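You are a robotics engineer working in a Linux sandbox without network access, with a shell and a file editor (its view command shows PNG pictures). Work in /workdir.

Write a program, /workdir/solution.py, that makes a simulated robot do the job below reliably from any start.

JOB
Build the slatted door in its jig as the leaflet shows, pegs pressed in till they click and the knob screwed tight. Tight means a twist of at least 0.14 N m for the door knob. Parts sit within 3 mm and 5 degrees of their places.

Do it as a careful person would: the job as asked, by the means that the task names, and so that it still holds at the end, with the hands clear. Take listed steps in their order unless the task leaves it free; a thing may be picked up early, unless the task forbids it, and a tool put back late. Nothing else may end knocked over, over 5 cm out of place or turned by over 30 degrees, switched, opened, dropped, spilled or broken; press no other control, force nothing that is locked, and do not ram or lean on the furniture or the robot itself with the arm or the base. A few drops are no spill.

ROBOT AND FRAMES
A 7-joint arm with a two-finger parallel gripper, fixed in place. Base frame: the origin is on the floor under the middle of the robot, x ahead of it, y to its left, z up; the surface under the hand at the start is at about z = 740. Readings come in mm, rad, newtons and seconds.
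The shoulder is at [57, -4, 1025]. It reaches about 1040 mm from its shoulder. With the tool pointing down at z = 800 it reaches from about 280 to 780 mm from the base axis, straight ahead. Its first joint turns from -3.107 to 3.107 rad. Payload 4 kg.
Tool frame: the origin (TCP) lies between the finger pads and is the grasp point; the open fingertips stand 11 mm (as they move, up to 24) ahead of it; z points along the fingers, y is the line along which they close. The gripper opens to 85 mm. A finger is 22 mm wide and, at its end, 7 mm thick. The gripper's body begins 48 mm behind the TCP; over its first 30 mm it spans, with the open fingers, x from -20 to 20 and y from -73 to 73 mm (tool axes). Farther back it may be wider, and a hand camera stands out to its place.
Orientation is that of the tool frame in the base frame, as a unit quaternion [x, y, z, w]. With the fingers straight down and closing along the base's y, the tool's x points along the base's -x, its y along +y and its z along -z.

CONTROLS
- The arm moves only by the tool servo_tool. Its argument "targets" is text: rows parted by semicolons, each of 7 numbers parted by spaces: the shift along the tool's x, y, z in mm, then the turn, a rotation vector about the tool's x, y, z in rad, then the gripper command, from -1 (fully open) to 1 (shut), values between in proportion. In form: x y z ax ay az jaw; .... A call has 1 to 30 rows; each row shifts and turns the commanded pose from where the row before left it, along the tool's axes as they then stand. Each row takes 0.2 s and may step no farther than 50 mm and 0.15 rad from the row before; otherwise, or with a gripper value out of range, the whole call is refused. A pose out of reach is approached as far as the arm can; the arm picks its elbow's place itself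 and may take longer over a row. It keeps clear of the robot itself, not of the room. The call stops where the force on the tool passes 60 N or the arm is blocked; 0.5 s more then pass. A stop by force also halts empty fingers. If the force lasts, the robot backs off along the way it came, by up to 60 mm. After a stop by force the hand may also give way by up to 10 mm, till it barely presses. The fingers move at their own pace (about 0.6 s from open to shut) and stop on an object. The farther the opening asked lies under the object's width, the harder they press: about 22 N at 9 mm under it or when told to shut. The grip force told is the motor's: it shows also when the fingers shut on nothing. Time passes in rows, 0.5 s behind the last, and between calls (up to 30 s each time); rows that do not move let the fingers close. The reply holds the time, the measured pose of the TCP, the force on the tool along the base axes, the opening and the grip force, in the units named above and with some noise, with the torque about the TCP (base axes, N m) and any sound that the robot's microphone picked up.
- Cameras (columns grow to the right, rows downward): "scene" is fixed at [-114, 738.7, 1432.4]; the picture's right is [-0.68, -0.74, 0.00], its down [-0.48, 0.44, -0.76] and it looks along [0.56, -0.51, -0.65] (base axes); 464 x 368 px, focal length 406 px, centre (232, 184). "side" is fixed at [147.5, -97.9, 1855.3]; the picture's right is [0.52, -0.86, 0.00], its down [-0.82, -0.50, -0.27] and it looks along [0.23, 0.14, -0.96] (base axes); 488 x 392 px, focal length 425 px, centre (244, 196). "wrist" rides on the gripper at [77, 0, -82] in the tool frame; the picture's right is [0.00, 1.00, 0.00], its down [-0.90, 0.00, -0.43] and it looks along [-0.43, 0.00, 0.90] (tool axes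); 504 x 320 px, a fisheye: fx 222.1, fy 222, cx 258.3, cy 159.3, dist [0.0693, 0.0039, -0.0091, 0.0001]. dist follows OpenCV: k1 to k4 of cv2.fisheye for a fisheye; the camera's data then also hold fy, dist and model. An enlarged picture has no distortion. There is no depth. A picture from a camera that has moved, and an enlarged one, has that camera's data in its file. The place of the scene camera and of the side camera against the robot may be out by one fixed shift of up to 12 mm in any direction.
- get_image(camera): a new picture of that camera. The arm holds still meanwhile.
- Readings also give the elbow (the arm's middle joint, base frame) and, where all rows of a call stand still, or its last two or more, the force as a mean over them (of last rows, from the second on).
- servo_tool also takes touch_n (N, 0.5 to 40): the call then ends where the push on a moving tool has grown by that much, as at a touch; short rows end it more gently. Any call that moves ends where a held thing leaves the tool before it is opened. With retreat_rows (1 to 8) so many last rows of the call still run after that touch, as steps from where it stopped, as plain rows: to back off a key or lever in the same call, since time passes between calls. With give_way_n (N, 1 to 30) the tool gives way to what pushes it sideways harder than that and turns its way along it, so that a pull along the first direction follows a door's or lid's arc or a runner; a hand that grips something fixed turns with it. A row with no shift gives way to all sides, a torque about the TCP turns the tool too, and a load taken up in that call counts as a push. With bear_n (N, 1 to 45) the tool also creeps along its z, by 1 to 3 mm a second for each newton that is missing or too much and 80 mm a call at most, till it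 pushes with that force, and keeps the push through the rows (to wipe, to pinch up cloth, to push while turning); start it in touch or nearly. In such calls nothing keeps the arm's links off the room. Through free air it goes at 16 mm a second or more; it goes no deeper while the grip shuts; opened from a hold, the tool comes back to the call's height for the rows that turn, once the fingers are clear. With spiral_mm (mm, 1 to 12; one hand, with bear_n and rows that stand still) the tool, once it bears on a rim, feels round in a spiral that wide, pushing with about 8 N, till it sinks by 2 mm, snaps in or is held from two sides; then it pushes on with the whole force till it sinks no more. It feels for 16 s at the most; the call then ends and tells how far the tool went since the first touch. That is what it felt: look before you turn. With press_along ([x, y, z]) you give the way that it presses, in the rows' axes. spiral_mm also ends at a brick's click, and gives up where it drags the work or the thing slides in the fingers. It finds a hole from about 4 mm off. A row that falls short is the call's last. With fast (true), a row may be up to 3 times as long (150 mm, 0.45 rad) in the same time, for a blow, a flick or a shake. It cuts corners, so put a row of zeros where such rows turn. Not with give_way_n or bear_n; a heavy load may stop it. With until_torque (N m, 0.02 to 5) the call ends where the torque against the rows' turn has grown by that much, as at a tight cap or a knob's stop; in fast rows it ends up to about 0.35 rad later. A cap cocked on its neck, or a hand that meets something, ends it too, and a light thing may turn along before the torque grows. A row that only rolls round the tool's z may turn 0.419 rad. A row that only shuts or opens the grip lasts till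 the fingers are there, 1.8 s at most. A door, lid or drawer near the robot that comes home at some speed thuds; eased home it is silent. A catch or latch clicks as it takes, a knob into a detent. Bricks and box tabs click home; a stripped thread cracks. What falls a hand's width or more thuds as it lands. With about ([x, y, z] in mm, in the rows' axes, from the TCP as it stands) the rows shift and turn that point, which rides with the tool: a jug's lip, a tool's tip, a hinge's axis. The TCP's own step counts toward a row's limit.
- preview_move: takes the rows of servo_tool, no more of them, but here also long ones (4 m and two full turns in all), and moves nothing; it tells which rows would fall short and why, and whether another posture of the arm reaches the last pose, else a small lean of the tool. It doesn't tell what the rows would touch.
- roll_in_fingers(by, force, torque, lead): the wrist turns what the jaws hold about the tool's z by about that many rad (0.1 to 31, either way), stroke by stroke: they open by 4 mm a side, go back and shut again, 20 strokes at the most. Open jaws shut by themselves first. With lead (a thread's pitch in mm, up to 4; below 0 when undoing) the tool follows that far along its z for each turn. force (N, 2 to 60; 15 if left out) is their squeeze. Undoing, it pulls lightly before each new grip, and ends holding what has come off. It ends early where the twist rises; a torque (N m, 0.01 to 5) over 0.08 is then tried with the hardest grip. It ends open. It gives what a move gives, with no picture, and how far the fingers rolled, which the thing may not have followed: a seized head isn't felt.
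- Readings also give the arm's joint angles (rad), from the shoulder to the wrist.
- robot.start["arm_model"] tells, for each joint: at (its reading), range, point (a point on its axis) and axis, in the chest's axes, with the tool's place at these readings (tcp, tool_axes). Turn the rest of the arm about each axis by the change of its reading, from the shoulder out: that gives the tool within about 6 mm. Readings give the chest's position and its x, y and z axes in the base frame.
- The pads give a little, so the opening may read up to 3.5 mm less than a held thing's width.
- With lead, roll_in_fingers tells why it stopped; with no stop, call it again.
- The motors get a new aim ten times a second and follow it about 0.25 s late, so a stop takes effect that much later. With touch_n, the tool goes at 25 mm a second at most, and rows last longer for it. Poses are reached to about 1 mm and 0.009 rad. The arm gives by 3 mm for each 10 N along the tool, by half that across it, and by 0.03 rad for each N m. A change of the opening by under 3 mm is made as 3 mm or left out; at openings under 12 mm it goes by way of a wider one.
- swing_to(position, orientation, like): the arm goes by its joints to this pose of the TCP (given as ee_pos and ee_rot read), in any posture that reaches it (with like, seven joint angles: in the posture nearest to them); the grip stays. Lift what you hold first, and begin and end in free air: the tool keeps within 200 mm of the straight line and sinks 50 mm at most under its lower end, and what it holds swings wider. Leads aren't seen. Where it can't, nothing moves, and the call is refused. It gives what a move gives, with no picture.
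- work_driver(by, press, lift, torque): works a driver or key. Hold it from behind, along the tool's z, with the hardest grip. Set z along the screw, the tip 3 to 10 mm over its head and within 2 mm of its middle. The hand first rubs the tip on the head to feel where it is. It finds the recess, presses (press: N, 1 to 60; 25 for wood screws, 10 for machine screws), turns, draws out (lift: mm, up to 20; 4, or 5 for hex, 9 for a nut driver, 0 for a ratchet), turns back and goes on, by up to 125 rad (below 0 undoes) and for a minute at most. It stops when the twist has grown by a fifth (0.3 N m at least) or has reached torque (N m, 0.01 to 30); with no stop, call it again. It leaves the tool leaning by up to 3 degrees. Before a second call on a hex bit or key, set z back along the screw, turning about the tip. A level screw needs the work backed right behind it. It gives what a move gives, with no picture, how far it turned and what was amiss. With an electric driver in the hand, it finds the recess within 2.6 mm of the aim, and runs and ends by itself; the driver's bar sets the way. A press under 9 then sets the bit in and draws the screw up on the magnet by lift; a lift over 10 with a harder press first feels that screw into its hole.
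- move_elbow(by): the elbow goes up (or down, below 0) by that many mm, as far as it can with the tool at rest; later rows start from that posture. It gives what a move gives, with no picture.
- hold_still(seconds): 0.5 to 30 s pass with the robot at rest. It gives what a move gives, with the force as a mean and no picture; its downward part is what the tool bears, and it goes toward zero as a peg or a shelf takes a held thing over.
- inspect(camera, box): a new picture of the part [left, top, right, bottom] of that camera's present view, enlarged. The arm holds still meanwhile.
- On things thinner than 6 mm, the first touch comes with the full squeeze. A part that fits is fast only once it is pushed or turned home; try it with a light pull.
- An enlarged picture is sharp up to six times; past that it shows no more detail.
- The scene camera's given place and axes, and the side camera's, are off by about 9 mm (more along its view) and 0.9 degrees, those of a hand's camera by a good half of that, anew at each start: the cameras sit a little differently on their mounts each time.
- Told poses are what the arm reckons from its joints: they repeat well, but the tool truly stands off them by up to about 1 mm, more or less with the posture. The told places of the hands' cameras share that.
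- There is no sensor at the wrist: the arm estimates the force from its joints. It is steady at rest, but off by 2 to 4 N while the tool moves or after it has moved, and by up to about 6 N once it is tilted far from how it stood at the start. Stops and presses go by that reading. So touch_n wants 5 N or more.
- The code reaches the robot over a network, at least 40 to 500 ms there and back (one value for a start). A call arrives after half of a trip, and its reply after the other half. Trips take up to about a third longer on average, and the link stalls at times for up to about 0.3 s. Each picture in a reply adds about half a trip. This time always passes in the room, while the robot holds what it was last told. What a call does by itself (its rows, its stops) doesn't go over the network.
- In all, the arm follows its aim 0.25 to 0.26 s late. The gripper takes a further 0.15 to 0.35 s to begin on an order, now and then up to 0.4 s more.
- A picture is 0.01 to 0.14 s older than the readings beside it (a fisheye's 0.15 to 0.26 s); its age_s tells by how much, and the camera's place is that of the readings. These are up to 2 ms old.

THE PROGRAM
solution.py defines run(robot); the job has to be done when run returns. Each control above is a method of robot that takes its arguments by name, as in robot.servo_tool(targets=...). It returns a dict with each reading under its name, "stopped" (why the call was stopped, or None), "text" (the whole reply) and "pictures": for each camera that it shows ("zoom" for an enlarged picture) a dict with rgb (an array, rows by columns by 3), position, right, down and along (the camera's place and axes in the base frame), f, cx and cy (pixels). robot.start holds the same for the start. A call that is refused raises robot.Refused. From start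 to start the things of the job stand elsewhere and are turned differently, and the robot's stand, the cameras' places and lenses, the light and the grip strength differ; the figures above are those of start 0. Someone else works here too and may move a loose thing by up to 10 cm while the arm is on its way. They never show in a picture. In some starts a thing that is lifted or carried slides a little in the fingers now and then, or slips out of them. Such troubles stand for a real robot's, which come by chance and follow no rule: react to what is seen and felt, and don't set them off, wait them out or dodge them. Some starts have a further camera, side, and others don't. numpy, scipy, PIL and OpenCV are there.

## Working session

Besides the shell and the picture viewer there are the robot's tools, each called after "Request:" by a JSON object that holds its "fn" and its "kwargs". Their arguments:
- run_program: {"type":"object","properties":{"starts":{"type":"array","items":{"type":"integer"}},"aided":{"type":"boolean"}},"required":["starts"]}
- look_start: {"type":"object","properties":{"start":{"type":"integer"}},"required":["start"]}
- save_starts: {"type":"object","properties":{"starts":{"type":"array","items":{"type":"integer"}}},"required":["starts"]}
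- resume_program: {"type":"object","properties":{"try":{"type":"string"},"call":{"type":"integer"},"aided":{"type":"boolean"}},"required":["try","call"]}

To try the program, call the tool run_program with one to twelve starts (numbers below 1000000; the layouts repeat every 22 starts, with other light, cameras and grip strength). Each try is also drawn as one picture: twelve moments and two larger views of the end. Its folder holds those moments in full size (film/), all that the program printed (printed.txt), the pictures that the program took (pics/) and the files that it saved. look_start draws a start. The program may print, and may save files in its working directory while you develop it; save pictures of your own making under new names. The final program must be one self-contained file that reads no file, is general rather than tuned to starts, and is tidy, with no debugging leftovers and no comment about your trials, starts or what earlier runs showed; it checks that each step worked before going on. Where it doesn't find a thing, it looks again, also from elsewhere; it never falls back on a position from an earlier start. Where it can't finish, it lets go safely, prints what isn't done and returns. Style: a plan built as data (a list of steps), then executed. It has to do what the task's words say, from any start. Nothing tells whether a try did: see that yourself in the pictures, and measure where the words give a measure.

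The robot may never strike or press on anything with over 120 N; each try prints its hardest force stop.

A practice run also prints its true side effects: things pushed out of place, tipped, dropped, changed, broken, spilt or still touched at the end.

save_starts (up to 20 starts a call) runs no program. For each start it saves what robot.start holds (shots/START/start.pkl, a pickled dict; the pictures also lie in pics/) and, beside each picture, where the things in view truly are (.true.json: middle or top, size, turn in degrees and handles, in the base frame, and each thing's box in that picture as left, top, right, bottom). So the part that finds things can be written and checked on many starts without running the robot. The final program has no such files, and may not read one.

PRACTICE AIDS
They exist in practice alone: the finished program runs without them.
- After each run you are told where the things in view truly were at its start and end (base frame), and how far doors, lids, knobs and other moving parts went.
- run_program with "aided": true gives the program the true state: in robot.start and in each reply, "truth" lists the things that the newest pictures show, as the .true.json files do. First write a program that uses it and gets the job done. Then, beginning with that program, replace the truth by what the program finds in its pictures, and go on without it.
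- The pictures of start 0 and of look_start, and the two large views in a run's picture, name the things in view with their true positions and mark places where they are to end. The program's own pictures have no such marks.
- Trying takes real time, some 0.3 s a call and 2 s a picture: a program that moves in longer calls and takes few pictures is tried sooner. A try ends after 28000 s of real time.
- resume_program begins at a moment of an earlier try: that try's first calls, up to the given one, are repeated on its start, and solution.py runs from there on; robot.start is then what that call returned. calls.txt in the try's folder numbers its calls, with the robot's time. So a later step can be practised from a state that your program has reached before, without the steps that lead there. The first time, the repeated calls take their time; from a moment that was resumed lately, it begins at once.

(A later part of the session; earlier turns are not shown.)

```bash
cd /workdir; cat dev/src/c_vision.py dev/src/d_find.py
```

```text
# ---------------------------------------------------------------- fitting models to pictures

Samples = namedtuple("Samples", "points along outward weight")


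class Lens:
    """Where the wrist camera sits on the tool."""

    def __init__(self, mount):
        self.mount = mount


class View:
    """An undistorted picture of the wrist camera, with the tool's pose and the hand that it shows."""

    def __init__(self, picture, tool, hand, lens):
        self.told, self.tool, self.hand, self.lens = tool, tool, hand, lens
        self.focal, self.centre = picture["f"], np.array([picture["cx"], picture["cy"]]) - 0.5
        self.rgb = np.asarray(picture["rgb"], np.float32)
        self.size = np.array(self.rgb.shape[1::-1])
        self.slopes = {}

    @property
    def camera(self):
        return self.tool @ self.lens.mount

    def pixels(self, points):
        seen = carry(inverse(self.camera), points)
        return seen[..., :2] / np.maximum(seen[..., 2:], 1.0) * self.focal + self.centre

    def inside(self, pixels):
        return ((pixels > 3) & (pixels < self.size - 4)).all(-1)

    def on_level(self, pixels, z):
        """Where the rays through the pixels meet the level z."""
        rays = np.c_[(pixels - self.centre) / self.focal, np.ones(len(pixels))] @ self.camera[:3, :3].T
        return self.camera[:3, 3] + rays * (z - self.camera[2, 3]) / np.minimum(rays[:, 2:], -1e-3)

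    def toned(self, tone):
        if tone == RUDDY:
            ratio = np.log(cv2.GaussianBlur(self.rgb, (0, 0), 0.7) + 4) @ np.float32((1, -1, 0))
            return np.interp(ratio, (-0.3, 0.25, 0.6), (-60, 0, 90)).astype(np.float32)
        return self.rgb @ np.float32(tone)

    def fall(self, tone, blur, pixels, normals):
        """How steeply the picture darkens along the normals, less what it changes across them."""
        if tone == ANY_TONE:
            return np.max([self.fall(mix, blur, pixels, way * normals) for mix in (WALNUT, DARK) for way in (-1, 1)], 0)
        if (tone, blur) not in self.slopes:
            smooth = cv2.GaussianBlur(self.toned(tone), (0, 0), blur)
            self.slopes[tone, blur] = np.dstack([cv2.Scharr(smooth, -1, *d) for d in ((1, 0), (0, 1))]) / 32
        slope = cv2.remap(self.slopes[tone, blur], pixels.astype(np.float32), None, cv2.INTER_LINEAR)
        return -dot(slope, normals) - 0.7 * abs(slope[..., 0] * normals[..., 1] - slope[..., 1] * normals[..., 0])

    def edges(self, pose, samples):
        """For each sample: its place, the edge's normal in space and in the picture, and pixels to the mm."""
        points = carry(pose, samples.points)
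        camera = self.camera
        rays = points - camera[:3, 3]
        across = unit(np.cross(rays, samples.along @ pose[:3, :3].T))
        across *= np.sign(dot(across, samples.outward @ pose[:3, :3].T))[..., None]
        normals = across @ camera[:3, :2]
        scale = self.focal / np.maximum(rays @ camera[:3, 2] * np.linalg.norm(normals, axis=-1), 1.0)
        return points, across, unit(normals), scale

    def visible(self, body, others, reach=1.0):
        """The samples of the body's edges that this picture should show, with no like edge within the reach."""
        pose, eye = body.at(self.tool), self.camera[:3, 3]
        points, along, first, second = body.shape.edges.transpose(1, 0, 2)
        up, world = pose[2, :3], carry(pose, points)
        back = unit(carry(inverse(pose), eye) - points)
        facing = np.array([dot(first, back), dot(second, back)])
        front = facing > 0
        swap = np.where(front.all(0), (second - first) @ up > 0, front[1])[:, None]
        face, other = np.where(swap, second, first), np.where(swap, first, second)
        crease = front.all(0) & ((face - other) @ up > 0.6) & (body.tone == PALE)
        keep = (crease | (front[0] != front[1])) & self.inside(self.pixels(world))
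        steep = abs(facing).argmin(0)
        depth = abs(np.where(steep[:, None], first, second)) @ (body.shape.high - body.shape.low)
        sliver = np.choose(steep, facing) * depth
        keep &= (sliver < 0.4) | (sliver > 2 * reach + 0.5) | (dot(face, other) > 0.6)
        keep &= abs(dot(along, back)) < 0.97
        if not body.held:
            keep &= (world[:, 2] > carry(pose, body.shape.corners)[:, 2].min() + 2.5) | (face @ up > 0.4)
        outward = Shape.outward(face, other)
        outward = np.where((dot(face, other) > 0.6)[:, None], face, outward)
        probes = carry(pose, points + 1.6 * face + 0.3 * outward)
        for thing in {body, self.hand, *others}:
            local = inverse(thing.at(self.tool))
            near = keep & self.passes(eye, probes, carry(thing.at(self.tool), thing.shape.middle), thing.shape.radius)
            keep[near] = ~thing.shape.hides(carry(local, eye), carry(local, probes[near]))
        if body.shape.tone == WALNUT:
            beyond = (points + 0.5 * outward - 60 * back)[keep]
            keep[keep] = ~body.shape.hides(carry(inverse(pose), eye), beyond)
        weight = np.where(crease, 0.5, 1.0) * np.where((face @ up > 0.5) | (body.tone != PALE), 1.0, 0.5)
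        return Samples(points[keep], along[keep], outward[keep], weight[keep])

    @staticmethod
    def passes(eye, points, middle, radius):
        return np.linalg.norm(np.cross(unit(points - eye), middle - eye), axis=1) < radius

    def match(self, body, samples, reach):
        """How many mm outside each sample the picture's edge lies, and how clear that edge is (0 to 1)."""
        points, _, normals, scale = self.edges(body.at(self.tool), samples)
        span = np.clip(reach * scale, 2.0, 45.0)[:, None]
        steps = np.arange(-np.ceil(span.max()) - 1, np.ceil(span.max()) + 2)
        lines = self.pixels(points)[:, None] + steps[:, None] * normals[:, None]
        fall = self.fall(body.tone, 0.8 if body.tone == PALE else 1.2, lines, normals[:, None])
        before, here, after = fall[:, :-2], fall[:, 1:-1], fall[:, 2:]
        steps = steps[1:-1]
        merit = np.sqrt(here.clip(0)) * np.exp(-0.7 * (steps / span) ** 2)
        merit *= (here >= before) & (here > after) & (abs(steps) <= span)
        best = np.arange(len(points)), merit.argmax(1)
        fine = 0.5 * (after - before)[best] / np.maximum((2 * here - before - after)[best], 1e-6)
        clear = np.where(merit[best] > 0, (here[best] - 1.5) / 6, 0).clip(0, 1)
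        return (steps[best[1]] + fine.clip(-0.5, 0.5)) / scale, clear

    def agreement(self, body, others, within=0.8):
        """The share of the body's visible edges that the picture bears out, and the number of samples."""
        samples = self.visible(body, others)
        if len(samples.points) < 8:
            return 0.0, 0
        offset, clear = self.match(body, samples, within * 1.5)
        _, _, normals, scale = self.edges(body.at(self.tool), samples)
        good = (abs(offset) < np.maximum(within, 1.2 / scale)) * np.minimum(1, 2 * clear)
        sector = np.round(np.arctan2(*(normals @ self.bearing(body)).T) * 2 / np.pi) % 4
        weight = samples.weight / np.sqrt([(sector == s).sum() for s in sector])
        return good @ weight / weight.sum(), len(good)

    def bearing(self, body):
        """Axes in the picture along and across the body."""
        pose = body.at(self.tool)
        x, y = unit(np.diff(self.pixels(carry(pose, [(0, 0, 0), (1, 0, 0)])), axis=0))[0]
        return np.array([[x, -y], [y, x]])


def fit(views, bodies, others=(), reaches=(6, 3, 1.5, 0.8), calibrate=False):
    """Moves the bodies, each within its play, until their edges lie on those in the views.

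    In each view the tool may stand a little off its told pose, and with calibrate the
    camera's place on the tool is found as well.
    """
    lens = views[0].lens
    plays = [body.play for body in bodies]
    plays += [(0.6,) * 3 + (0.0015,) * 3 for _ in views]
    plays += [(6.0,) * 3 + (0.015,) * 3 if calibrate else (1e-6,) * 6]
    stiffness = np.r_[np.ravel(plays), [0.3] * len(views)] ** -2.0
    moved = np.zeros(len(stiffness))
    biases = slice(6 * len(plays), None)
    for view in views:
        view.tool = view.told
    for reach in reaches:
        pairs = [(v, b, view.visible(body, [*bodies, *others], reach))
                 for v, view in enumerate(views) for b, body in enumerate(bodies)]
        for _ in range(3):
            normal, pull = np.diag(stiffness), -stiffness * moved
            for v, b, samples in pairs:
                if len(samples.points) < 4:
                    continue
                view, body = views[v], bodies[b]
                pose = body.at(view.tool)
                offset, clear = view.match(body, samples, reach)
                points, across, _, scale = view.edges(pose, samples)
                offset -= moved[biases][v] / scale
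                weight = clear * samples.weight / (1 + (offset / np.maximum(reach / 3, 0.7 / scale)) ** 2) ** 2
                weight /= (0.8 / scale) ** 2 + 0.3 ** 2
                pivot = frame(pose[:3, 3], view.tool[:3, :3] if body.held else body.guide)
                movers = [(b, pivot, 1), (len(bodies) + v, view.tool, body.held - 1), (len(plays) - 1, view.camera, -1)]
                rows = np.hstack([sign * np.c_[across @ axes[:3, :3], np.cross(points - axes[:3, 3], across) @ axes[:3, :3]]
                                  for _, axes, sign in movers] + [1 / scale[:, None]])
                columns = [6 * m + i for m, _, _ in movers for i in range(6)] + [biases.start + v]
                normal[np.ix_(columns, columns)] += rows.T @ (rows * weight[:, None])
                pull[columns] += rows.T @ (weight * offset)
            step = np.linalg.solve(normal, pull)
            moved += step
            motions = step[:biases.start].reshape(-1, 6)
            for body, motion in zip(bodies, motions):
                along, about = motion.reshape(2, 3) @ body.guide.T
                body.pose = frame(body.pose[:3, 3] + along, turn(*about)[:3, :3] @ body.pose[:3, :3])
            for view, motion in zip(views, motions[len(bodies):]):
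                view.tool = view.tool @ to_pose(motion)
            lens.mount = lens.mount @ to_pose(motions[-1])


# ---------------------------------------------------------------- finding things anew

TUMBLED = (20, 20, 20, 0.4, 0.4, 0.4)


@lru_cache(maxsize=None)
def upper_samples(shape, roll, count=90):
    """Samples round the faces that look up when the shape is rolled so about its length."""
    up = turn(x=roll)[2, :3]
    points, along, first, second = shape.edges.transpose(1, 0, 2)
    swap = ((second - first) @ up > 0)[:, None]
    face, other = np.where(swap, second, first), np.where(swap, first, second)
    keep = (face @ up > 0.4) & (other @ up < 0.3)
    lengthwise = abs(along[:, 0]) > 0.99
    for kind in (lengthwise, ~lengthwise):
        members = np.flatnonzero(keep & kind)
        keep[members] = np.arange(len(members)) % max(1, round(2 * len(members) / count)) == 0
    return Samples(points[keep], along[keep], Shape.outward(face, other)[keep], np.ones(keep.sum()))


@lru_cache(maxsize=None)
def long_edge(shape, roll, side):
    """The y and z of the rolled shape's long upper edge toward side * y."""
    samples = upper_samples(shape, roll)
    points, outward = carry(turn(x=roll), samples.points), carry(turn(x=roll), samples.outward)
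    return points[np.argmax(side * points[:, 1] + 100 * side * outward[:, 1]), 1:]


def segments(view, tone):
    """The picture's straight edges, as pairs of pixels with the brighter side on their left."""
    grey = (view.toned(tone) + 60 * (tone != PALE)).clip(0, 255).astype(np.uint8)
    lines = cv2.createLineSegmentDetector().detect(grey)[0]
    return [] if lines is None else [line for line in lines.reshape(-1, 2, 2) if np.linalg.norm(line[1] - line[0]) >= 12]


def on_line(views, shape, roll, side, a, b):
    """The pose, and its score, in which one long edge of the rolled shape runs through the points a and b."""
    length, span = shape.high[0] - shape.low[0], np.linalg.norm(b - a)
    if not 0.14 * length < span < length + 12 or np.hypot(*a[:2]) > 1150:
        return 0.0, None
    samples, along = upper_samples(shape, roll), side * (a - b) / span
    pose = flat(*(a + b) / 2, np.arctan2(along[1], along[0])) @ turn(y=-np.arcsin(along[2]))
    pose = pose @ shift(0, *-long_edge(shape, roll, side)) @ turn(x=roll)
    slides = np.arange(-8 - (length - span) / 2, 8 + (length - span) / 2, 2.5)
    score = 0.0
    for view in views:
        places, _, normals, _ = view.edges(pose, samples._replace(points=samples.points + slides[:, None, None] * (1, 0, 0)))
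        pixels = view.pixels(places)
        seen = (view.fall(shape.tone, 1.5, pixels, normals) / 6).clip(-0.3, 1)
        score = score + np.where(view.inside(pixels), seen, 0.1).mean(1) / len(views)
    return score.max(), pose @ shift(slides[score.argmax()])


def leading(guesses, least, count):
    """The poses of the best guesses, without repeats."""
    poses = []
    for score, pose in sorted(guesses, key=lambda guess: -guess[0]):
        if score > least and len(poses) < count and not any(alike(pose, other, 4, 0.1) for other in poses):
            poses.append(pose)
    return poses


def resting_bars(view, shape):
    """Poses in which the shape rests as usual, with a long upper edge on a straight edge of the picture."""
    guesses = [on_line([view], shape, 0.0, side, *view.on_level(line, TABLE + shape.rest[2, 3] + long_edge(shape, 0.0, side)[1]))
               for line, side in product(segments(view, shape.tone), (-1, 1))]
    return leading(guesses, 0.3, 24 if shape is SLAT else 6)


def strange_lines(views, known):
    """The ends of those straight edges over the table that the views agree on and that no known thing has."""
    heights, shares = TABLE + np.arange(1, 90, 1.5), np.linspace(0.05, 0.95, 12)[:, None]
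    lines = []
    for view in views:
        for line in (line for line in segments(view, PALE) if np.linalg.norm(line[1] - line[0]) > 24):
            ends = np.array([view.on_level(line, z) for z in heights])
            a, b = (ends[index.ravel(), k] for k, index in enumerate(np.indices((len(heights),) * 2)))
            gentle = abs(unit(b - a)[:, 2]) < 0.65
            points = a[gentle, None] * (1 - shares) + b[gentle, None] * shares
            score = 0.0
            for other in (other for other in views if other is not view):
                pixels = other.pixels(points)
                normals = unit(pixels[:, -1:] - pixels[:, :1])[..., ::-1] * (-1, 1)
                score = score + np.sqrt((other.fall(PALE, 1.2, pixels, normals) / 15).clip(0, 1)).mean(1) / (len(views) - 1)
            best = points[score.argmax()]
            gaps = [thing.shape.gap(carry(inverse(thing.pose), best)) for thing in known]
            if score.max() > 0.3 and (np.min([best[:, 2] - TABLE, *gaps], axis=0) > 2).mean() > 0.5:
                lines.append(best[[0, -1]])
    return lines


def fallen_bars(views, shape, known):
    """Poses in which the shape lies any way, with a long edge on a line that the views show."""
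    rolls = np.arange(12 if shape in (SLAT, STRIP) else 24) * np.pi / 12
    guesses = [on_line(views, shape, roll, side, a, b) for a, b in strange_lines(views, known) for roll in rolls for side in (-1, 1)]
    return leading(guesses, 0.15, 30)


def resting_spots(view, shape, known):
    """Poses that rest the shape on a small walnut-coloured spot which no known thing accounts for."""
    red, green, _ = cv2.GaussianBlur(view.rgb, (0, 0), 1.0).transpose(2, 0, 1)
    mask = ((red > 1.22 * green) & (red > green + 8)).astype(np.uint8)
    for body in known:
        corners = carry(body.at(view.tool), body.shape.corners)
        if (carry(inverse(view.camera), corners)[:, 2] > 10).all():
            cv2.fillConvexPoly(mask, cv2.convexHull(view.pixels(corners).astype(np.int32)), 0)
    mask = cv2.morphologyEx(mask, cv2.MORPH_OPEN, np.ones((3, 3), np.uint8))
    _, _, stats, middles = cv2.connectedComponentsWithStats(mask)
    middle = carry(shape.rest, shape.corners.mean(0) / 2 + shape.middle / 2)
    poses = []
    for area, place in zip(stats[1:, cv2.CC_STAT_AREA], view.on_level(middles[1:], TABLE + middle[2])):
        size = area * (carry(inverse(view.camera), place)[2] / view.focal) ** 2
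        if 0.15 < size / shape.radius ** 2 < 3.5 and np.hypot(*place[:2]) < 1150:
            yaws = ANY_TURN if shape is PEG else [0]
            poses += [flat(*place[:2], TABLE, yaw) @ shift(-middle[0], -middle[1]) @ shape.rest for yaw in yaws]
    return poses


def fallen_spots(views, shape, known):
    """Poses that put the shape, turned any way, where all views show a walnut-coloured spot."""
    middle = views[0].on_level(views[0].size[None] / 2, TABLE)[0]
    across = np.arange(-220, 221, 3.0)
    cells = np.stack(np.meshgrid(across, across, np.arange(6, 58, 3.0)), -1).reshape(len(across), -1, 3) + middle
    seen = []
    for view in views:
        walnut = view.toned(RUDDY)
        walnut = np.where(cv2.dilate(walnut, np.ones((5, 5))) < 89, walnut, 0).clip(0)
        spots = cv2.GaussianBlur(walnut, (0, 0), view.focal / 90) - cv2.GaussianBlur(walnut, (0, 0), view.focal / 24)
        seen.append(cv2.remap(spots, view.pixels(cells).astype(np.float32), None, cv2.INTER_LINEAR).ravel())
    seen = np.sort(seen, axis=0)
    score, cells = seen[0] + seen[1] + 0.2 * seen[-1], cells.reshape(-1, 3)
    cells, score = cells[score > 3], score[score > 3]
    for thing in known:
        score[thing.shape.gap(carry(inverse(thing.pose), cells)) < (5 if thing.shape.tone == WALNUT else 1)] = 0
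    turns = [turn(z=yaw) @ turn(y=tilt) for yaw in ANY_TURN for tilt in (1.0, 1.4, 1.9)] + [np.eye(4), turn(y=np.pi)]
    guesses = []
    while len(guesses) < 6 * len(turns) and score.any():
        cell = cells[score.argmax()]
        score[np.linalg.norm(cells - cell, axis=1) < 22] = 0
        guesses += [settled(views, Body(shape, frame(cell) @ turned @ frame(-shape.middle))) for turned in turns]
    return leading(guesses, 0.15, 30)


def settled(views, body):
    """The best score and pose of a small body, among shifts of up to 12 mm."""
    shifts = box(*[np.arange(-12, 13, 3)] * 2, np.arange(-9, 10, 4.5))
    total, count = np.zeros(len(shifts)), 0
    for view in views:
        samples = view.visible(body, ())
        if len(samples.points):
            places, _, normals, _ = view.edges(body.pose, samples)
            total += np.sqrt((view.fall(RUDDY, 2.0, view.pixels(places + shifts[:, None]), normals) / 8).clip(0, 1)).sum(1)
            count += len(places)
    total[shifts[:, 2] < TABLE - 3 - carry(body.pose, body.shape.corners)[:, 2].min()] = 0
    return total.max() / max(count, 100), frame(shifts[total.argmax()]) @ body.pose


def fully_seen(shape):
    """About how many samples a picture of the whole shape has at the least."""
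    return 45 if shape.tone == WALNUT else min(0.25 * len(shape.edges), 150)


def standing(views, body, others, within):
    """How well the views bear out the whole body, from 0 to 1."""
    shares, counts = np.array([view.agreement(body, others, within) for view in views]).T
    return shares @ counts / max(counts.sum(), 1) * min(1.0, counts.max() / fully_seen(body.shape)) ** 0.5


def buried(a, points, b):
    """The share of one body's points that lie inside another, but for a slat in the rack or a peg in a hole."""
    shapes = {a.shape, b.shape}
    slotted = shapes == {SLAT, RACK} or any(p.shape is PEG and p.pose[2, 2] > 0.9 and q.shape.tone != WALNUT
                                            for p, q in ((a, b), (b, a)))
    if slotted or np.linalg.norm(a.centre - b.centre) > a.shape.radius + b.shape.radius:
        return 0.0
    return (b.shape.gap(carry(inverse(b.pose) @ a.pose, points)) < -0.5).mean()


def overlap(a, b):
    return buried(a, a.shape.core, b) > 0 or buried(b, b.shape.core, a) > 0


def find(views, wanted, known, within=1.0, least=0.6):
    """New bodies for the wanted shapes (a list, with repeats) where they rest as usual, best matches first."""
    rated = []
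    for shape, view in product(dict.fromkeys(wanted), views):
        spots = shape.tone == WALNUT
        for pose in resting_spots(view, shape, known) if spots else resting_bars(view, shape):
            body = Body(shape, pose)
            if any(other.shape is not RACK and other.shape.gap(carry(inverse(other.pose), body.centre)) < 0 for other in known):
                continue
            fit([view], [body], known, (5, 2.5) if spots else (4,))
            tried = any(other.shape is shape and alike(other.pose, body.pose, 2, 0.1) for _, other in rated)
            if not tried and view.agreement(body, known, 1.5 * within)[0] > least - 0.1:
                fit(views, [body], known, (3 * within, 1.5 * within))
                rated.append((standing(views, body, known, within), body))
    found, wanted = [], list(wanted)
    for score, body in sorted(rated, key=lambda pair: -pair[0]):
        if score > least and body.shape in wanted and not any(overlap(body, other) for other in known + found):
            log("found", NAMES[body.shape], "%.2f" % score, pp(body.pose))
            found.append(body)
            wanted.remove(body.shape)
    return found


def find_fallen(views, shape, known):
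    """Bodies of the shape that lie any way, from views far apart, with their scores."""
    rated, tones = [], (RUDDY, ANY_TONE) if shape.tone == WALNUT else (PALE, PALE)
    for pose in (fallen_spots if shape.tone == WALNUT else fallen_bars)(views, shape, known):
        body, score = Body(shape, pose, TUMBLED), 0.0
        for body.tone in tones:
            fit(views, [body], known, (3, 1.5, 1) if score else (6, 3, 2))
            score += standing(views, body, known, 0.8 if score else 1.5) / 2
            if score < 0.2 or any(alike(other.pose, body.pose, 1, 0.05) for _, other in rated):
                break
        else:
            inner = np.vstack([shape.core, (shape.core + shape.middle) / 2])
            sunk = (carry(body.pose, inner)[:, 2] < TABLE - 1).mean() + sum(buried(body, inner, other) for other in known)
            outline = carry(body.pose, shape.outline)
            support = min([outline[:, 2].min() - TABLE] + [b.shape.gap(carry(inverse(b.pose), outline)).min() for b in known])
            rated.append((score - min(0.6, 4 * sunk) - 0.15 * (support > 5), body))
    return rated
```

```bash
cd /workdir; cat dev/src/e_arm.py dev/src/g_grips.py
```

```text
# ---------------------------------------------------------------- the arm

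SHOULDER = np.array([60.0, 0.0, 1025.0])
UPPER_ARM, FOREARM, WRIST_TO_TOOL = 420.8, 314.4, 309.5
DOWN = turn(y=np.pi)
WIDE_OPEN = 85.2
COLUMN = Body(Shape([lathe(((0, 75), (420, 75)), sides=12)], spacing=40.0), shift(SHOULDER[0], 0, TABLE))


class Trouble(Exception):
    """Something did not go as meant; the step may be tried again, after a new look for the part in doubt."""

    def __init__(self, words, doubted=None):
        super().__init__(words)
        self.doubted = doubted


def posture(pose):
    """The joint angles that reach the pose with the elbow straight up."""
    wrist = pose[:3, 3] - WRIST_TO_TOOL * pose[:3, 2] - SHOULDER
    swivel = np.arctan2(wrist[1], wrist[0])
    elbow = np.arccos(np.clip((wrist @ wrist - UPPER_ARM ** 2 - FOREARM ** 2) / (2 * UPPER_ARM * FOREARM), -1, 1))
    lift = np.arctan2(np.hypot(*wrist[:2]), wrist[2])
    lift -= np.arctan2(FOREARM * np.sin(elbow), UPPER_ARM + FOREARM * np.cos(elbow))
    rest = turn(y=-lift - elbow) @ turn(z=-swivel) @ pose
    return np.array([swivel, lift, 0, elbow, -np.arctan2(rest[1, 2], rest[0, 2]),
                     np.arccos(rest[2, 2].clip(-1, 1)), -np.arctan2(-rest[2, 1], rest[2, 0])])


def leeway(pose):
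    """How far the pose keeps the joints from their stops and the wrist from lining up."""
    q = posture(pose)
    return min(q[3] - 0.3, 2.47 - q[3], 2.5 - abs(q[4]), q[5] - 0.25, 1.97 - q[5], 2.75 - abs(q[6]))


def stance(pose):
    """A pose as reach, bearing and height from the shoulder's axis, two leans and a spin."""
    x, y = pose[:2, 3] - SHOULDER[:2]
    local = turn(z=-np.arctan2(y, x)) @ pose
    axis = np.cross(-UP, local[:3, 2])
    lean = unit(axis) * np.arctan2(np.linalg.norm(axis), -local[2, 2])
    near = posture(pose)[6] + np.pi
    spin = near + wrap(heading(turn(*-lean) @ local @ DOWN) - near)
    return np.array([np.hypot(x, y), np.arctan2(y, x), pose[2, 3], lean[0], lean[1], spin])


def from_stance(values):
    reach, bearing, z, sideways, inward, spin = values
    return flat(*SHOULDER[:2], z, bearing) @ shift(reach) @ turn(sideways, inward) @ turn(z=spin) @ DOWN


def sweep(stances, step=36.0):
    """Poses, a row apart, along a way through the stances that starts and ends gently."""
    path = []
    for a, b in zip(stances, stances[1:]):
        probes = [from_stance(a + (b - a) * share) for share in np.linspace(0, 1, 5)]
        rows = max(max(gap / step, angle / 0.125) for gap, angle in map(apart, probes, probes[1:])) * 4
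        if rows > 0.01:
            path += [from_stance(a + (b - a) * share) for share in eased(rows)]
    return path


def eased(rows):
    steps = np.r_[0.5, np.ones(max(0, int(np.ceil(rows)) - 1)), 0.5]
    return steps.cumsum() / steps.sum()


def straight(a, b, step):
    gap, angle = apart(a, b)
    return [between(a, b, share) for share in eased(max(gap / step, angle / min(0.125, 0.012 * step)))]


def clearance(poses, opening, things, load=None, enough=25.0):
    """The least gap that the arm, and a load in its hand, keeps from the things and the table."""
    poses = np.array(poses)
    movers = [(hand_shape(round(opening)), poses)] + ([(load.shape, poses @ load.pose)] if load else [])
    least = enough
    for shape, places in movers:
        points = (shape.outline @ places[:, :3, :3].transpose(0, 2, 1) + places[:, None, :3, 3]).reshape(-1, 3)
        least = min(least, points[:, 2].min() - TABLE)
        low = points[points[:, 2] < TABLE + 70 + enough]
        for thing in (*things, COLUMN):
            tall = thing.shape.radius > 220
            local = carry(inverse(thing.pose), points if tall else low)
            local = local[((local > thing.shape.low - enough) & (local < thing.shape.high + enough)).all(1)]
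            if len(local):
                into = np.linalg.inv(places) @ thing.pose
                corners = thing.shape.corners @ into[:, :3, :3].transpose(0, 2, 1) + into[:, None, :3, 3]
                least = min(least, thing.shape.gap(local).min(), shape.gap(corners).min())
    forearms = np.vstack([np.linspace(elbow_for(pose), carry(pose, -WRIST_TO_TOOL * UP), 10) for pose in poses[::2]])
    gaps = [thing.shape.gap(carry(inverse(thing.pose), forearms)).min() - 65 for thing in things if thing.shape is LEAFLET]
    return min([least, *gaps])


def elbow_for(pose):
    swivel, lift = posture(pose)[:2]
    return SHOULDER + carry(turn(z=swivel) @ turn(y=lift), UPPER_ARM * UP)


def plan_way(start, goal, opening, things, load=None):
    """The lowest way from one pose to another that keeps clear of the things."""
    a, b = stance(start), stance(goal)
    wanted = min(18.0, 0.8 * clearance([start, goal], opening, things, load))
    ways = []
    for rise, reach in sorted(product((0, 35, 80, 150, 240, 330), (900, 560, 450, 350)), key=lambda w: w[0] - w[1] / 3):
        high = [np.r_[end[:2], max(a[2], b[2]) + rise, end[3:]] for end in (a, b)]
        drawn = [np.r_[np.clip(end[0], 330, reach), end[1:3], 0, 0, end[5]] for end in high]
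        for vias in ([[], high] if reach == 900 else [[high[0], *drawn, high[1]], drawn]):
            path = sweep([a, *vias, b]) or [goal]
            joints = np.array([posture(pose) for pose in (start, *path)])
            if min(map(leeway, path)) > min(leeway(start), leeway(goal), 0) - 0.08 and abs(np.diff(joints, axis=0)).max() < 0.75:
                gap = clearance(path, opening, things, load)
                if gap >= wanted:
                    return path
                ways.append((gap, path))
    gap, path = max(ways, key=lambda way: way[0], default=(0, None))
    if gap < min(3.0, wanted / 2) or path is None:
        raise Trouble("no clear way")
    return path


class Arm:
    """Sends the tool along paths of poses, and keeps track of the pose that it was last told."""

    def __init__(self, robot):
        self.robot, self.jaw, self.heard = robot, -1.0, ""
        self.read(robot.start)
        self.aim = self.pose

    def read(self, reply):
        self.pose = frame(reply["ee_pos"], Rotation.from_quat(reply["ee_rot"]).as_matrix())
        self.opening, self.force = reply["grip_width"], np.array(reply["ft_force"])
        self.joints, self.elbow = np.array(reply["joint angles"]), np.array(reply["elbow"])
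        self.stopped, self.text = reply.get("stopped"), reply.get("text", "")
        self.heard += self.text

    def follow(self, path, **options):
        """Runs the path and tells whether it came to its end."""
        for first in range(0, len(path), 30):
            part = path[first:first + 30]
            rows = [[*to_motion(inverse(a) @ b), self.jaw] for a, b in zip([self.aim, *part], part)]
            self.read(self.robot.servo_tool(targets=";".join(" ".join(f"{v:.5f}" for v in row) for row in rows), **options))
            gap, angle = apart(self.pose, part[-1])
            if self.stopped or "bear_n" in options or gap > 20 or angle > 0.1:
                self.aim = self.pose
                return False
            self.aim = part[-1]
        return True

    def move(self, path):
        """Runs a path through free air, and comes to rest."""
        if not self.follow([*path, path[-1]]):
            raise Trouble(f"the arm stopped short ({self.stopped})")
        self.aim = between(self.aim, self.pose, 0.5)

    def journey(self, path):
        """Runs a long path in legs, after each of which the elbow is put back up."""
        turned = abs(np.diff([posture(pose)[[0, 6]] for pose in (self.aim, *path)], axis=0)).sum(1).cumsum()
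        legs = 1 + int(turned[-1] / 2.4)
        ends = [0, *np.searchsorted(turned, turned[-1] * np.arange(1, legs) / legs), len(path)]
        for first, last in zip(ends, ends[1:]):
            if last > first:
                self.move(path[first:last])
                self.lift_elbow()

    def lift_elbow(self):
        if np.linalg.norm(self.elbow - elbow_for(self.pose)) > 110:
            self.read(self.robot.move_elbow(by=200))
            self.aim = self.pose
            log("elbow", self.joints, posture(self.pose))

    @property
    def wound_up(self):
        """Whether the joints stand quite otherwise than the ways are planned for."""
        return abs(self.joints - posture(self.pose))[[0, 2, 4, 6]].max() > 2.0

    def line(self, goal, step=20.0):
        self.move(straight(self.aim, goal, step))

    def feel(self, goal, step, force):
        """Moves toward the goal until the tool is pushed back; tells whether it got there."""
        return self.follow(straight(self.aim, goal, step), touch_n=force)

    def set_jaw(self, opening):
        """The opening that the fingers take with the next rows."""
        self.jaw = float(np.clip(1 - 2 * opening / WIDE_OPEN, -1, 1))

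    def grip(self, opening):
        self.set_jaw(opening)
        self.follow([self.aim] * 2)

    def swing(self, goal):
        self.read(self.robot.swing_to(position=goal[:3, 3].tolist(), like=posture(goal).tolist(),
                                      orientation=Rotation.from_matrix(goal[:3, :3]).as_quat().tolist()))
        self.aim = self.pose


# ---------------------------------------------------------------- grips and ways in

# bites: how much of a part's height the pads may cover; offsets: of the grip along the part;
# twins: turns that leave the part the same; way: its way in, as height over the seat, shift along x and y, pitch
# and roll, so that it meets one edge after another; shorts: heights over the seat at which it may be let go;
# caught: the height under which the seat has hold of it; guard: the force that ends the way;
# play: how freely it can lie in the seat; release: how far each finger opens to let it go;
# overrun: how far past its short it is led, if it touches nothing.
Handling = namedtuple("Handling", "bites offsets twins way shorts caught guard play release overrun",
                      defaults=((3, 3, 4, 0.05, 0.05, 0.05), 4.0, 0.0))
END_FOR_END, ALL_ROUND = [turn(z=angle) for angle in HALF_TURNS], [turn(z=angle) for angle in ANY_TURN]


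def either_face(shape):
    return [frame(shape.middle) @ turn(x=roll) @ twin @ frame(-shape.middle) for roll in HALF_TURNS for twin in END_FOR_END]


def stile_handling(inward):
    way = [(34, 0, 0, 0), (18, -1.5, 2 * inward, 0.025), (10.5, -1.5, 2 * inward, 0.025), (10.5, 1.2, 2 * inward, 0.025),
           (6.5, 1.0, 2 * inward, 0), (5, 0, 0, 0)]
    return Handling((15, 10), (-2, -20, 18, -42, 36), [np.eye(4)], way, (0,), 4, 20, overrun=2)


RAIL_WAY = [(48, 0, 0, 0), (23, -1.5, 1.5, 0.04), (15, -1.5, 1.5, 0.04), (15, 1.2, 1.5, 0.04), (12.3, 1.0, 1.5, 0),
            (12.3, 0, -0.2, 0)]
RAIL_HANDLING = Handling((15, 10), (0, -22, 22, -40, 40), END_FOR_END, RAIL_WAY, (0,), 4, 20, overrun=2)
SLAT_WAY = [(60, 0, 0, 0), (50, -2, 1, 0.1), (33, -2, 1, 0.1), (32, 0.4, 1, 0.1), (26.5, 0.9, 1, 0.03), (24.5, 0.3, 0.7, 0)]
HANDLING = {
    KNOB_STILE: stile_handling(1),
    HINGE_STILE: stile_handling(-1),
    NARROW_RAIL: RAIL_HANDLING,
    WIDE_RAIL: RAIL_HANDLING,
    PEG: Handling((12,), (0,), ALL_ROUND, [(42, 0, 0, 0), (30, 0, 0, 0)], (12, 15), 19.5, 10, (1, 1, 4, 0.06, 0.06, 0.001)),
    SLAT: Handling((11, 8, 5), (0, -15, 15, -32, 32, -46, 46, -60, 60), either_face(SLAT), SLAT_WAY,
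                   (3, 7, 11, 15, 19, 23.5), 27, 15, (0.5, 0.3, 4, 0.015, 0.05, 0.003)),
    STRIP: Handling((8,), (0, -22, 22, -40, 40), either_face(STRIP), [(28, 0, 0, 0), (13, 0, 0, 0)], (0,), 6, 10, overrun=2),
    KNOB: Handling((11,), (0,), ALL_ROUND, [(28, 0, 0, 0), (15, 0, 0, 0)], (3,), 8, 8, (1, 1, 4, 0.03, 0.03, 0.001)),
}
# A slat that lay flat is held by its edges.  It goes in until the lower finger touches, and slides on by its weight.
BY_THE_EDGES = HANDLING[SLAT]._replace(way=[(z, x, 1.5 * y, pitch, -0.08) for z, x, y, pitch in SLAT_WAY],
                                       shorts=(31,), release=2.2, overrun=9)
HEADS = {PEG: (0.0, 17.6, 7.55), KNOB: (20.5, 30.0, 6.5)}  # height, width and how far the pads reach under the middle
LOOK_HEIGHT = 55.0
LEANS = np.arange(-6, 7) * 0.16
Grip = namedtuple("Grip", "cost tool width away")
Choice = namedtuple("Choice", "merit tool width away spare twin how short")


def lead(shape, short, x=0.0, y=0.0, pitch=0.0, roll=0.0):
    """A point of a part's way in, as its pose in the frame of its seat."""
    return shift(x, y, short + shape.low[2]) @ turn(y=pitch) @ turn(x=roll) @ shift(z=-shape.low[2])


def way_end(shape, how, short):
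    return lead(shape, short) if how is not BY_THE_EDGES else lead(shape, short, *how.way[-1][1:])


def pinch(point, yaw, lean, width, bite):
    """The tool's pose that has the pads' lowest corner at the point's level and their touching part over it."""
    axes = (turn(z=yaw) @ turn(y=lean) @ DOWN)[:3, :3]
    pad = box(np.linspace(-11, 11, 12), (0,), tip_length(width) - np.arange(36)) @ axes.T
    lowest = pad[:, 2].min()
    touching = pad[pad[:, 2] < lowest + bite].mean(0)
    return frame(point - np.r_[touching[:2], lowest], axes)


def bar_grips(body):
    """Grips across a long part, on whichever face it lies."""
    how = HANDLING[body.shape]
    for roll in (turn(x=quarter * np.pi / 2) for quarter in range(4)):
        base, corners = body.pose @ roll, carry(inverse(roll), np.vstack(body.shape.pieces))
        (_, near, foot), (_, far, top) = corners.min(0), corners.max(0)
        bites = {min(bite, top - foot - 1) for bite in how.bites} if base[2, 2] > 0.55 else ()
        for yaw, offset, bite, lean in product(HALF_TURNS, how.offsets, bites, LEANS):
            tool = base @ pinch(np.array([offset, (near + far) / 2, top - bite]), yaw, lean, far - near, bite)
            yield Grip(4 * abs(lean) + abs(offset) / 25 + 0.4 * (how.bites[0] - bite), tool, far - near, base[:3, 2])


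def head_grips(body):
    """Grips across the head of a peg or the knob, leaning toward its axis."""
    (height, width, depth), axis = HEADS[body.shape], body.pose[:3, 2]
    point = carry(body.pose, (0, 0, height)) - depth * UP
    yaws = ANY_TURN if abs(axis[2]) > 0.98 else np.arctan2(axis[1], axis[0]) + np.array(HALF_TURNS)
    for yaw, lean in product(yaws, LEANS):
        tool = pinch(point, yaw, lean, width, HANDLING[body.shape].bites[0])
        slant = np.arccos(np.clip(-tool[:3, 2] @ axis, -1, 1))
        yield Grip(4 * max(0, slant - 0.65) + 4 * max(0, abs(lean) - 0.75) + 0.3 * abs(lean), tool, width, UP)


def rough_grips(body):
    """Grips from any side: good enough to move a peg or the knob to a better spot."""
    corners, axis = carry(body.pose, body.shape.corners), body.pose[:3, 2]
    middle = carry(body.pose, (0, 0, body.shape.corners[:, 2].mean() / (2 if body.shape is PEG else 1)))
    for skew, offset, lean in product(np.arange(24) * np.pi / 12, (0, -6, 6), LEANS[::2]):
        yaw = np.arctan2(axis[1], axis[0]) + skew
        axes = turn(z=yaw)[:3, :3]
        across = (corners - middle) @ axes[:, 1]
        point = middle + axes @ (offset, (across.min() + across.max()) / 2, 0)
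        tool = pinch(np.r_[point[:2], max(corners[:, 2].min() + 1.8, middle[2] - 9)], yaw, lean, np.ptp(across), 12)
        cost = 2 * abs(lean) + abs(offset) / 4 + 2 * abs(np.sin(2 * skew)) + 12 * (body.shape is KNOB)
        yield Grip(cost, tool, np.ptp(across), UP)


def choose(body, seat, things, near=None):
    """The best grip on the body with which it can be put on the seat (if one is given), or None."""
    others = [thing for thing in things if thing is not body]
    grips = list(head_grips(body) if body.shape in HEADS else bar_grips(body))
    if body.shape in HEADS and seat is None:
        grips += rough_grips(body)
    if near is not None:
        grips = [grip._replace(cost=grip.cost - 2 * alike(near, grip.tool, 12, 0.12)) for grip in grips]
    best = None
    for cost, tool, width, away in sorted(grips, key=lambda grip: grip.cost):
        if best and best.merit >= 5.2 + 4.5 * (seat is not None) - cost:
            break
        way = [frame(by * away) @ tool for by in (0, 10, 25, LOOK_HEIGHT)]
        ease = min(leeway(way[0]), leeway(way[-1]))
        if ease < 0:
            continue
        gap, spare = max((min(clearance(way, width + 2 * spare, others, enough=5), spare,
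                              5 * clearance(way[:1], width + 2 * spare, [body], enough=5)), spare) for spare in (2.5, 4, 7))
        for twin in HANDLING[body.shape].twins if gap > 0.5 else ():
            hold = inverse(body.pose @ twin) @ tool
            merit, how, short = (0.0, None, 0.0) if seat is None else placing(body.shape, hold, width, seat, others)
            merit += min(gap, 3) + spare / 10 + 5 * min(ease, 0.3) - cost
            if short is not None and (best is None or merit > best.merit):
                best = Choice(merit, tool, width, away, spare, twin, how, short)
    return best


def placing(shape, hold, width, seat, others):
    """The merit (4.5 at most) of putting a part on the seat with the tool at hold in its frame, how, and where to let go."""
    by_edges = shape is SLAT and hold[1, 2] > 0.9
    how = BY_THE_EDGES if by_edges else HANDLING[shape]
    if by_edges or hold[2, 2] < (-0.999 if shape is KNOB else -0.56):
        ease = min(leeway(seat @ way_end(shape, how, by) @ hold) for by in (how.shorts[0], how.way[0][0]))
        for number, short in enumerate(how.shorts if ease > 0 else ()):
            way = [seat @ way_end(shape, how, by) @ hold for by in (short, short + 8, how.way[0][0])]
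            gap = min(clearance(way, width + 2 * how.release, others, enough=4), clearance(way[:1], width, others, enough=4))
            if gap > 1.0:
                return min(gap, 3) / 2 + 7.5 * min(ease, 0.4) - 0.3 * number, how, short
    return 0.0, None, None


def shove_for(body, things, room):
    """The first and last pose of the shut fingers that push a part to where it can be gripped, or None."""
    others, corners = [thing for thing in things if thing is not body], carry(body.pose, body.shape.corners)
    angles = ANY_TURN if body.shape in HEADS else heading(body.pose) + np.array(HALF_TURNS)
    for distance, angle in product((30, 60, 100, 150), angles):
        way = np.array([np.cos(angle), np.sin(angle), 0])
        stages = [Body(body.shape, frame(by * way) @ body.pose) for by in np.linspace(0, distance, 6)[1:]]
        on_table = (room[:, :2] @ stages[-1].centre[:2] + room[:, 2] < -15).all()
        if not on_table or any(overlap(stage, thing) for stage in stages for thing in others):
            continue
        rear = corners[corners @ way < (corners @ way).min() + 8]
        point = np.r_[rear.mean(0)[:2], rear[:, 2].min() + 1.8 + tip_length(0)]
        for spin in np.arange(4) * np.pi / 2:
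            line = [flat(*point + by * way, angle + spin) @ DOWN for by in np.linspace(-21, distance - 9, 8)]
            poses = [raised(line[0], by) for by in (15, 30, LOOK_HEIGHT)] + line + [raised(line[-1], LOOK_HEIGHT)]
            if min(map(leeway, poses)) > 0 and clearance(poses, 0, others, enough=5) > 0.5:
                if choose(stages[-1], None, others):
                    return line[0], line[-1]
                break
    return None


def awry(shape, pose):
    """By what angle a part in this pose is off a way of lying in which it can be taken for its seat."""
    if shape in HEADS:
        return abs(np.arccos(pose[2, 2].clip(-1, 1)) - np.arccos(shape.rest[2, 2]))
    return np.arccos(min(1.0, abs(pose[2, 1:3]).max() if shape is SLAT else abs(pose[2, 2]) if shape is STRIP else pose[2, 2]))


def in_seat(views, shape, seat, others):
    """How well the views bear out a part that lies in the seat or on its way down into it, and its pose."""
    how, rated = HANDLING[shape], []
    for short in np.arange(0, how.caught, 4):
        body = Body(shape, seat @ shift(z=short), how.play, guide=seat[:3, :3])
        body.tone = ANY_TONE if shape in HEADS else shape.tone
        fit(views, [body], others, (3, 1.5, 0.8))
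        rated.append((standing(views, body, others, 0.8) - 0.05 * (short > 0), body.pose))
    return max(rated, key=lambda pair: pair[0])


def misplacement(body, seat):
    """How far the body's corners lie from the seat, for the best of its twins; and that twin's pose."""
    corners = body.shape.corners
    poses = [body.pose @ twin for twin in HANDLING[body.shape].twins]
    if body.shape in HEADS:
        corners, poses = corners * UP, [body.pose]
    errors = [np.linalg.norm(carry(pose, corners) - carry(seat, corners), axis=1).max() for pose in poses]
    return min(errors), poses[np.argmin(errors)]
```

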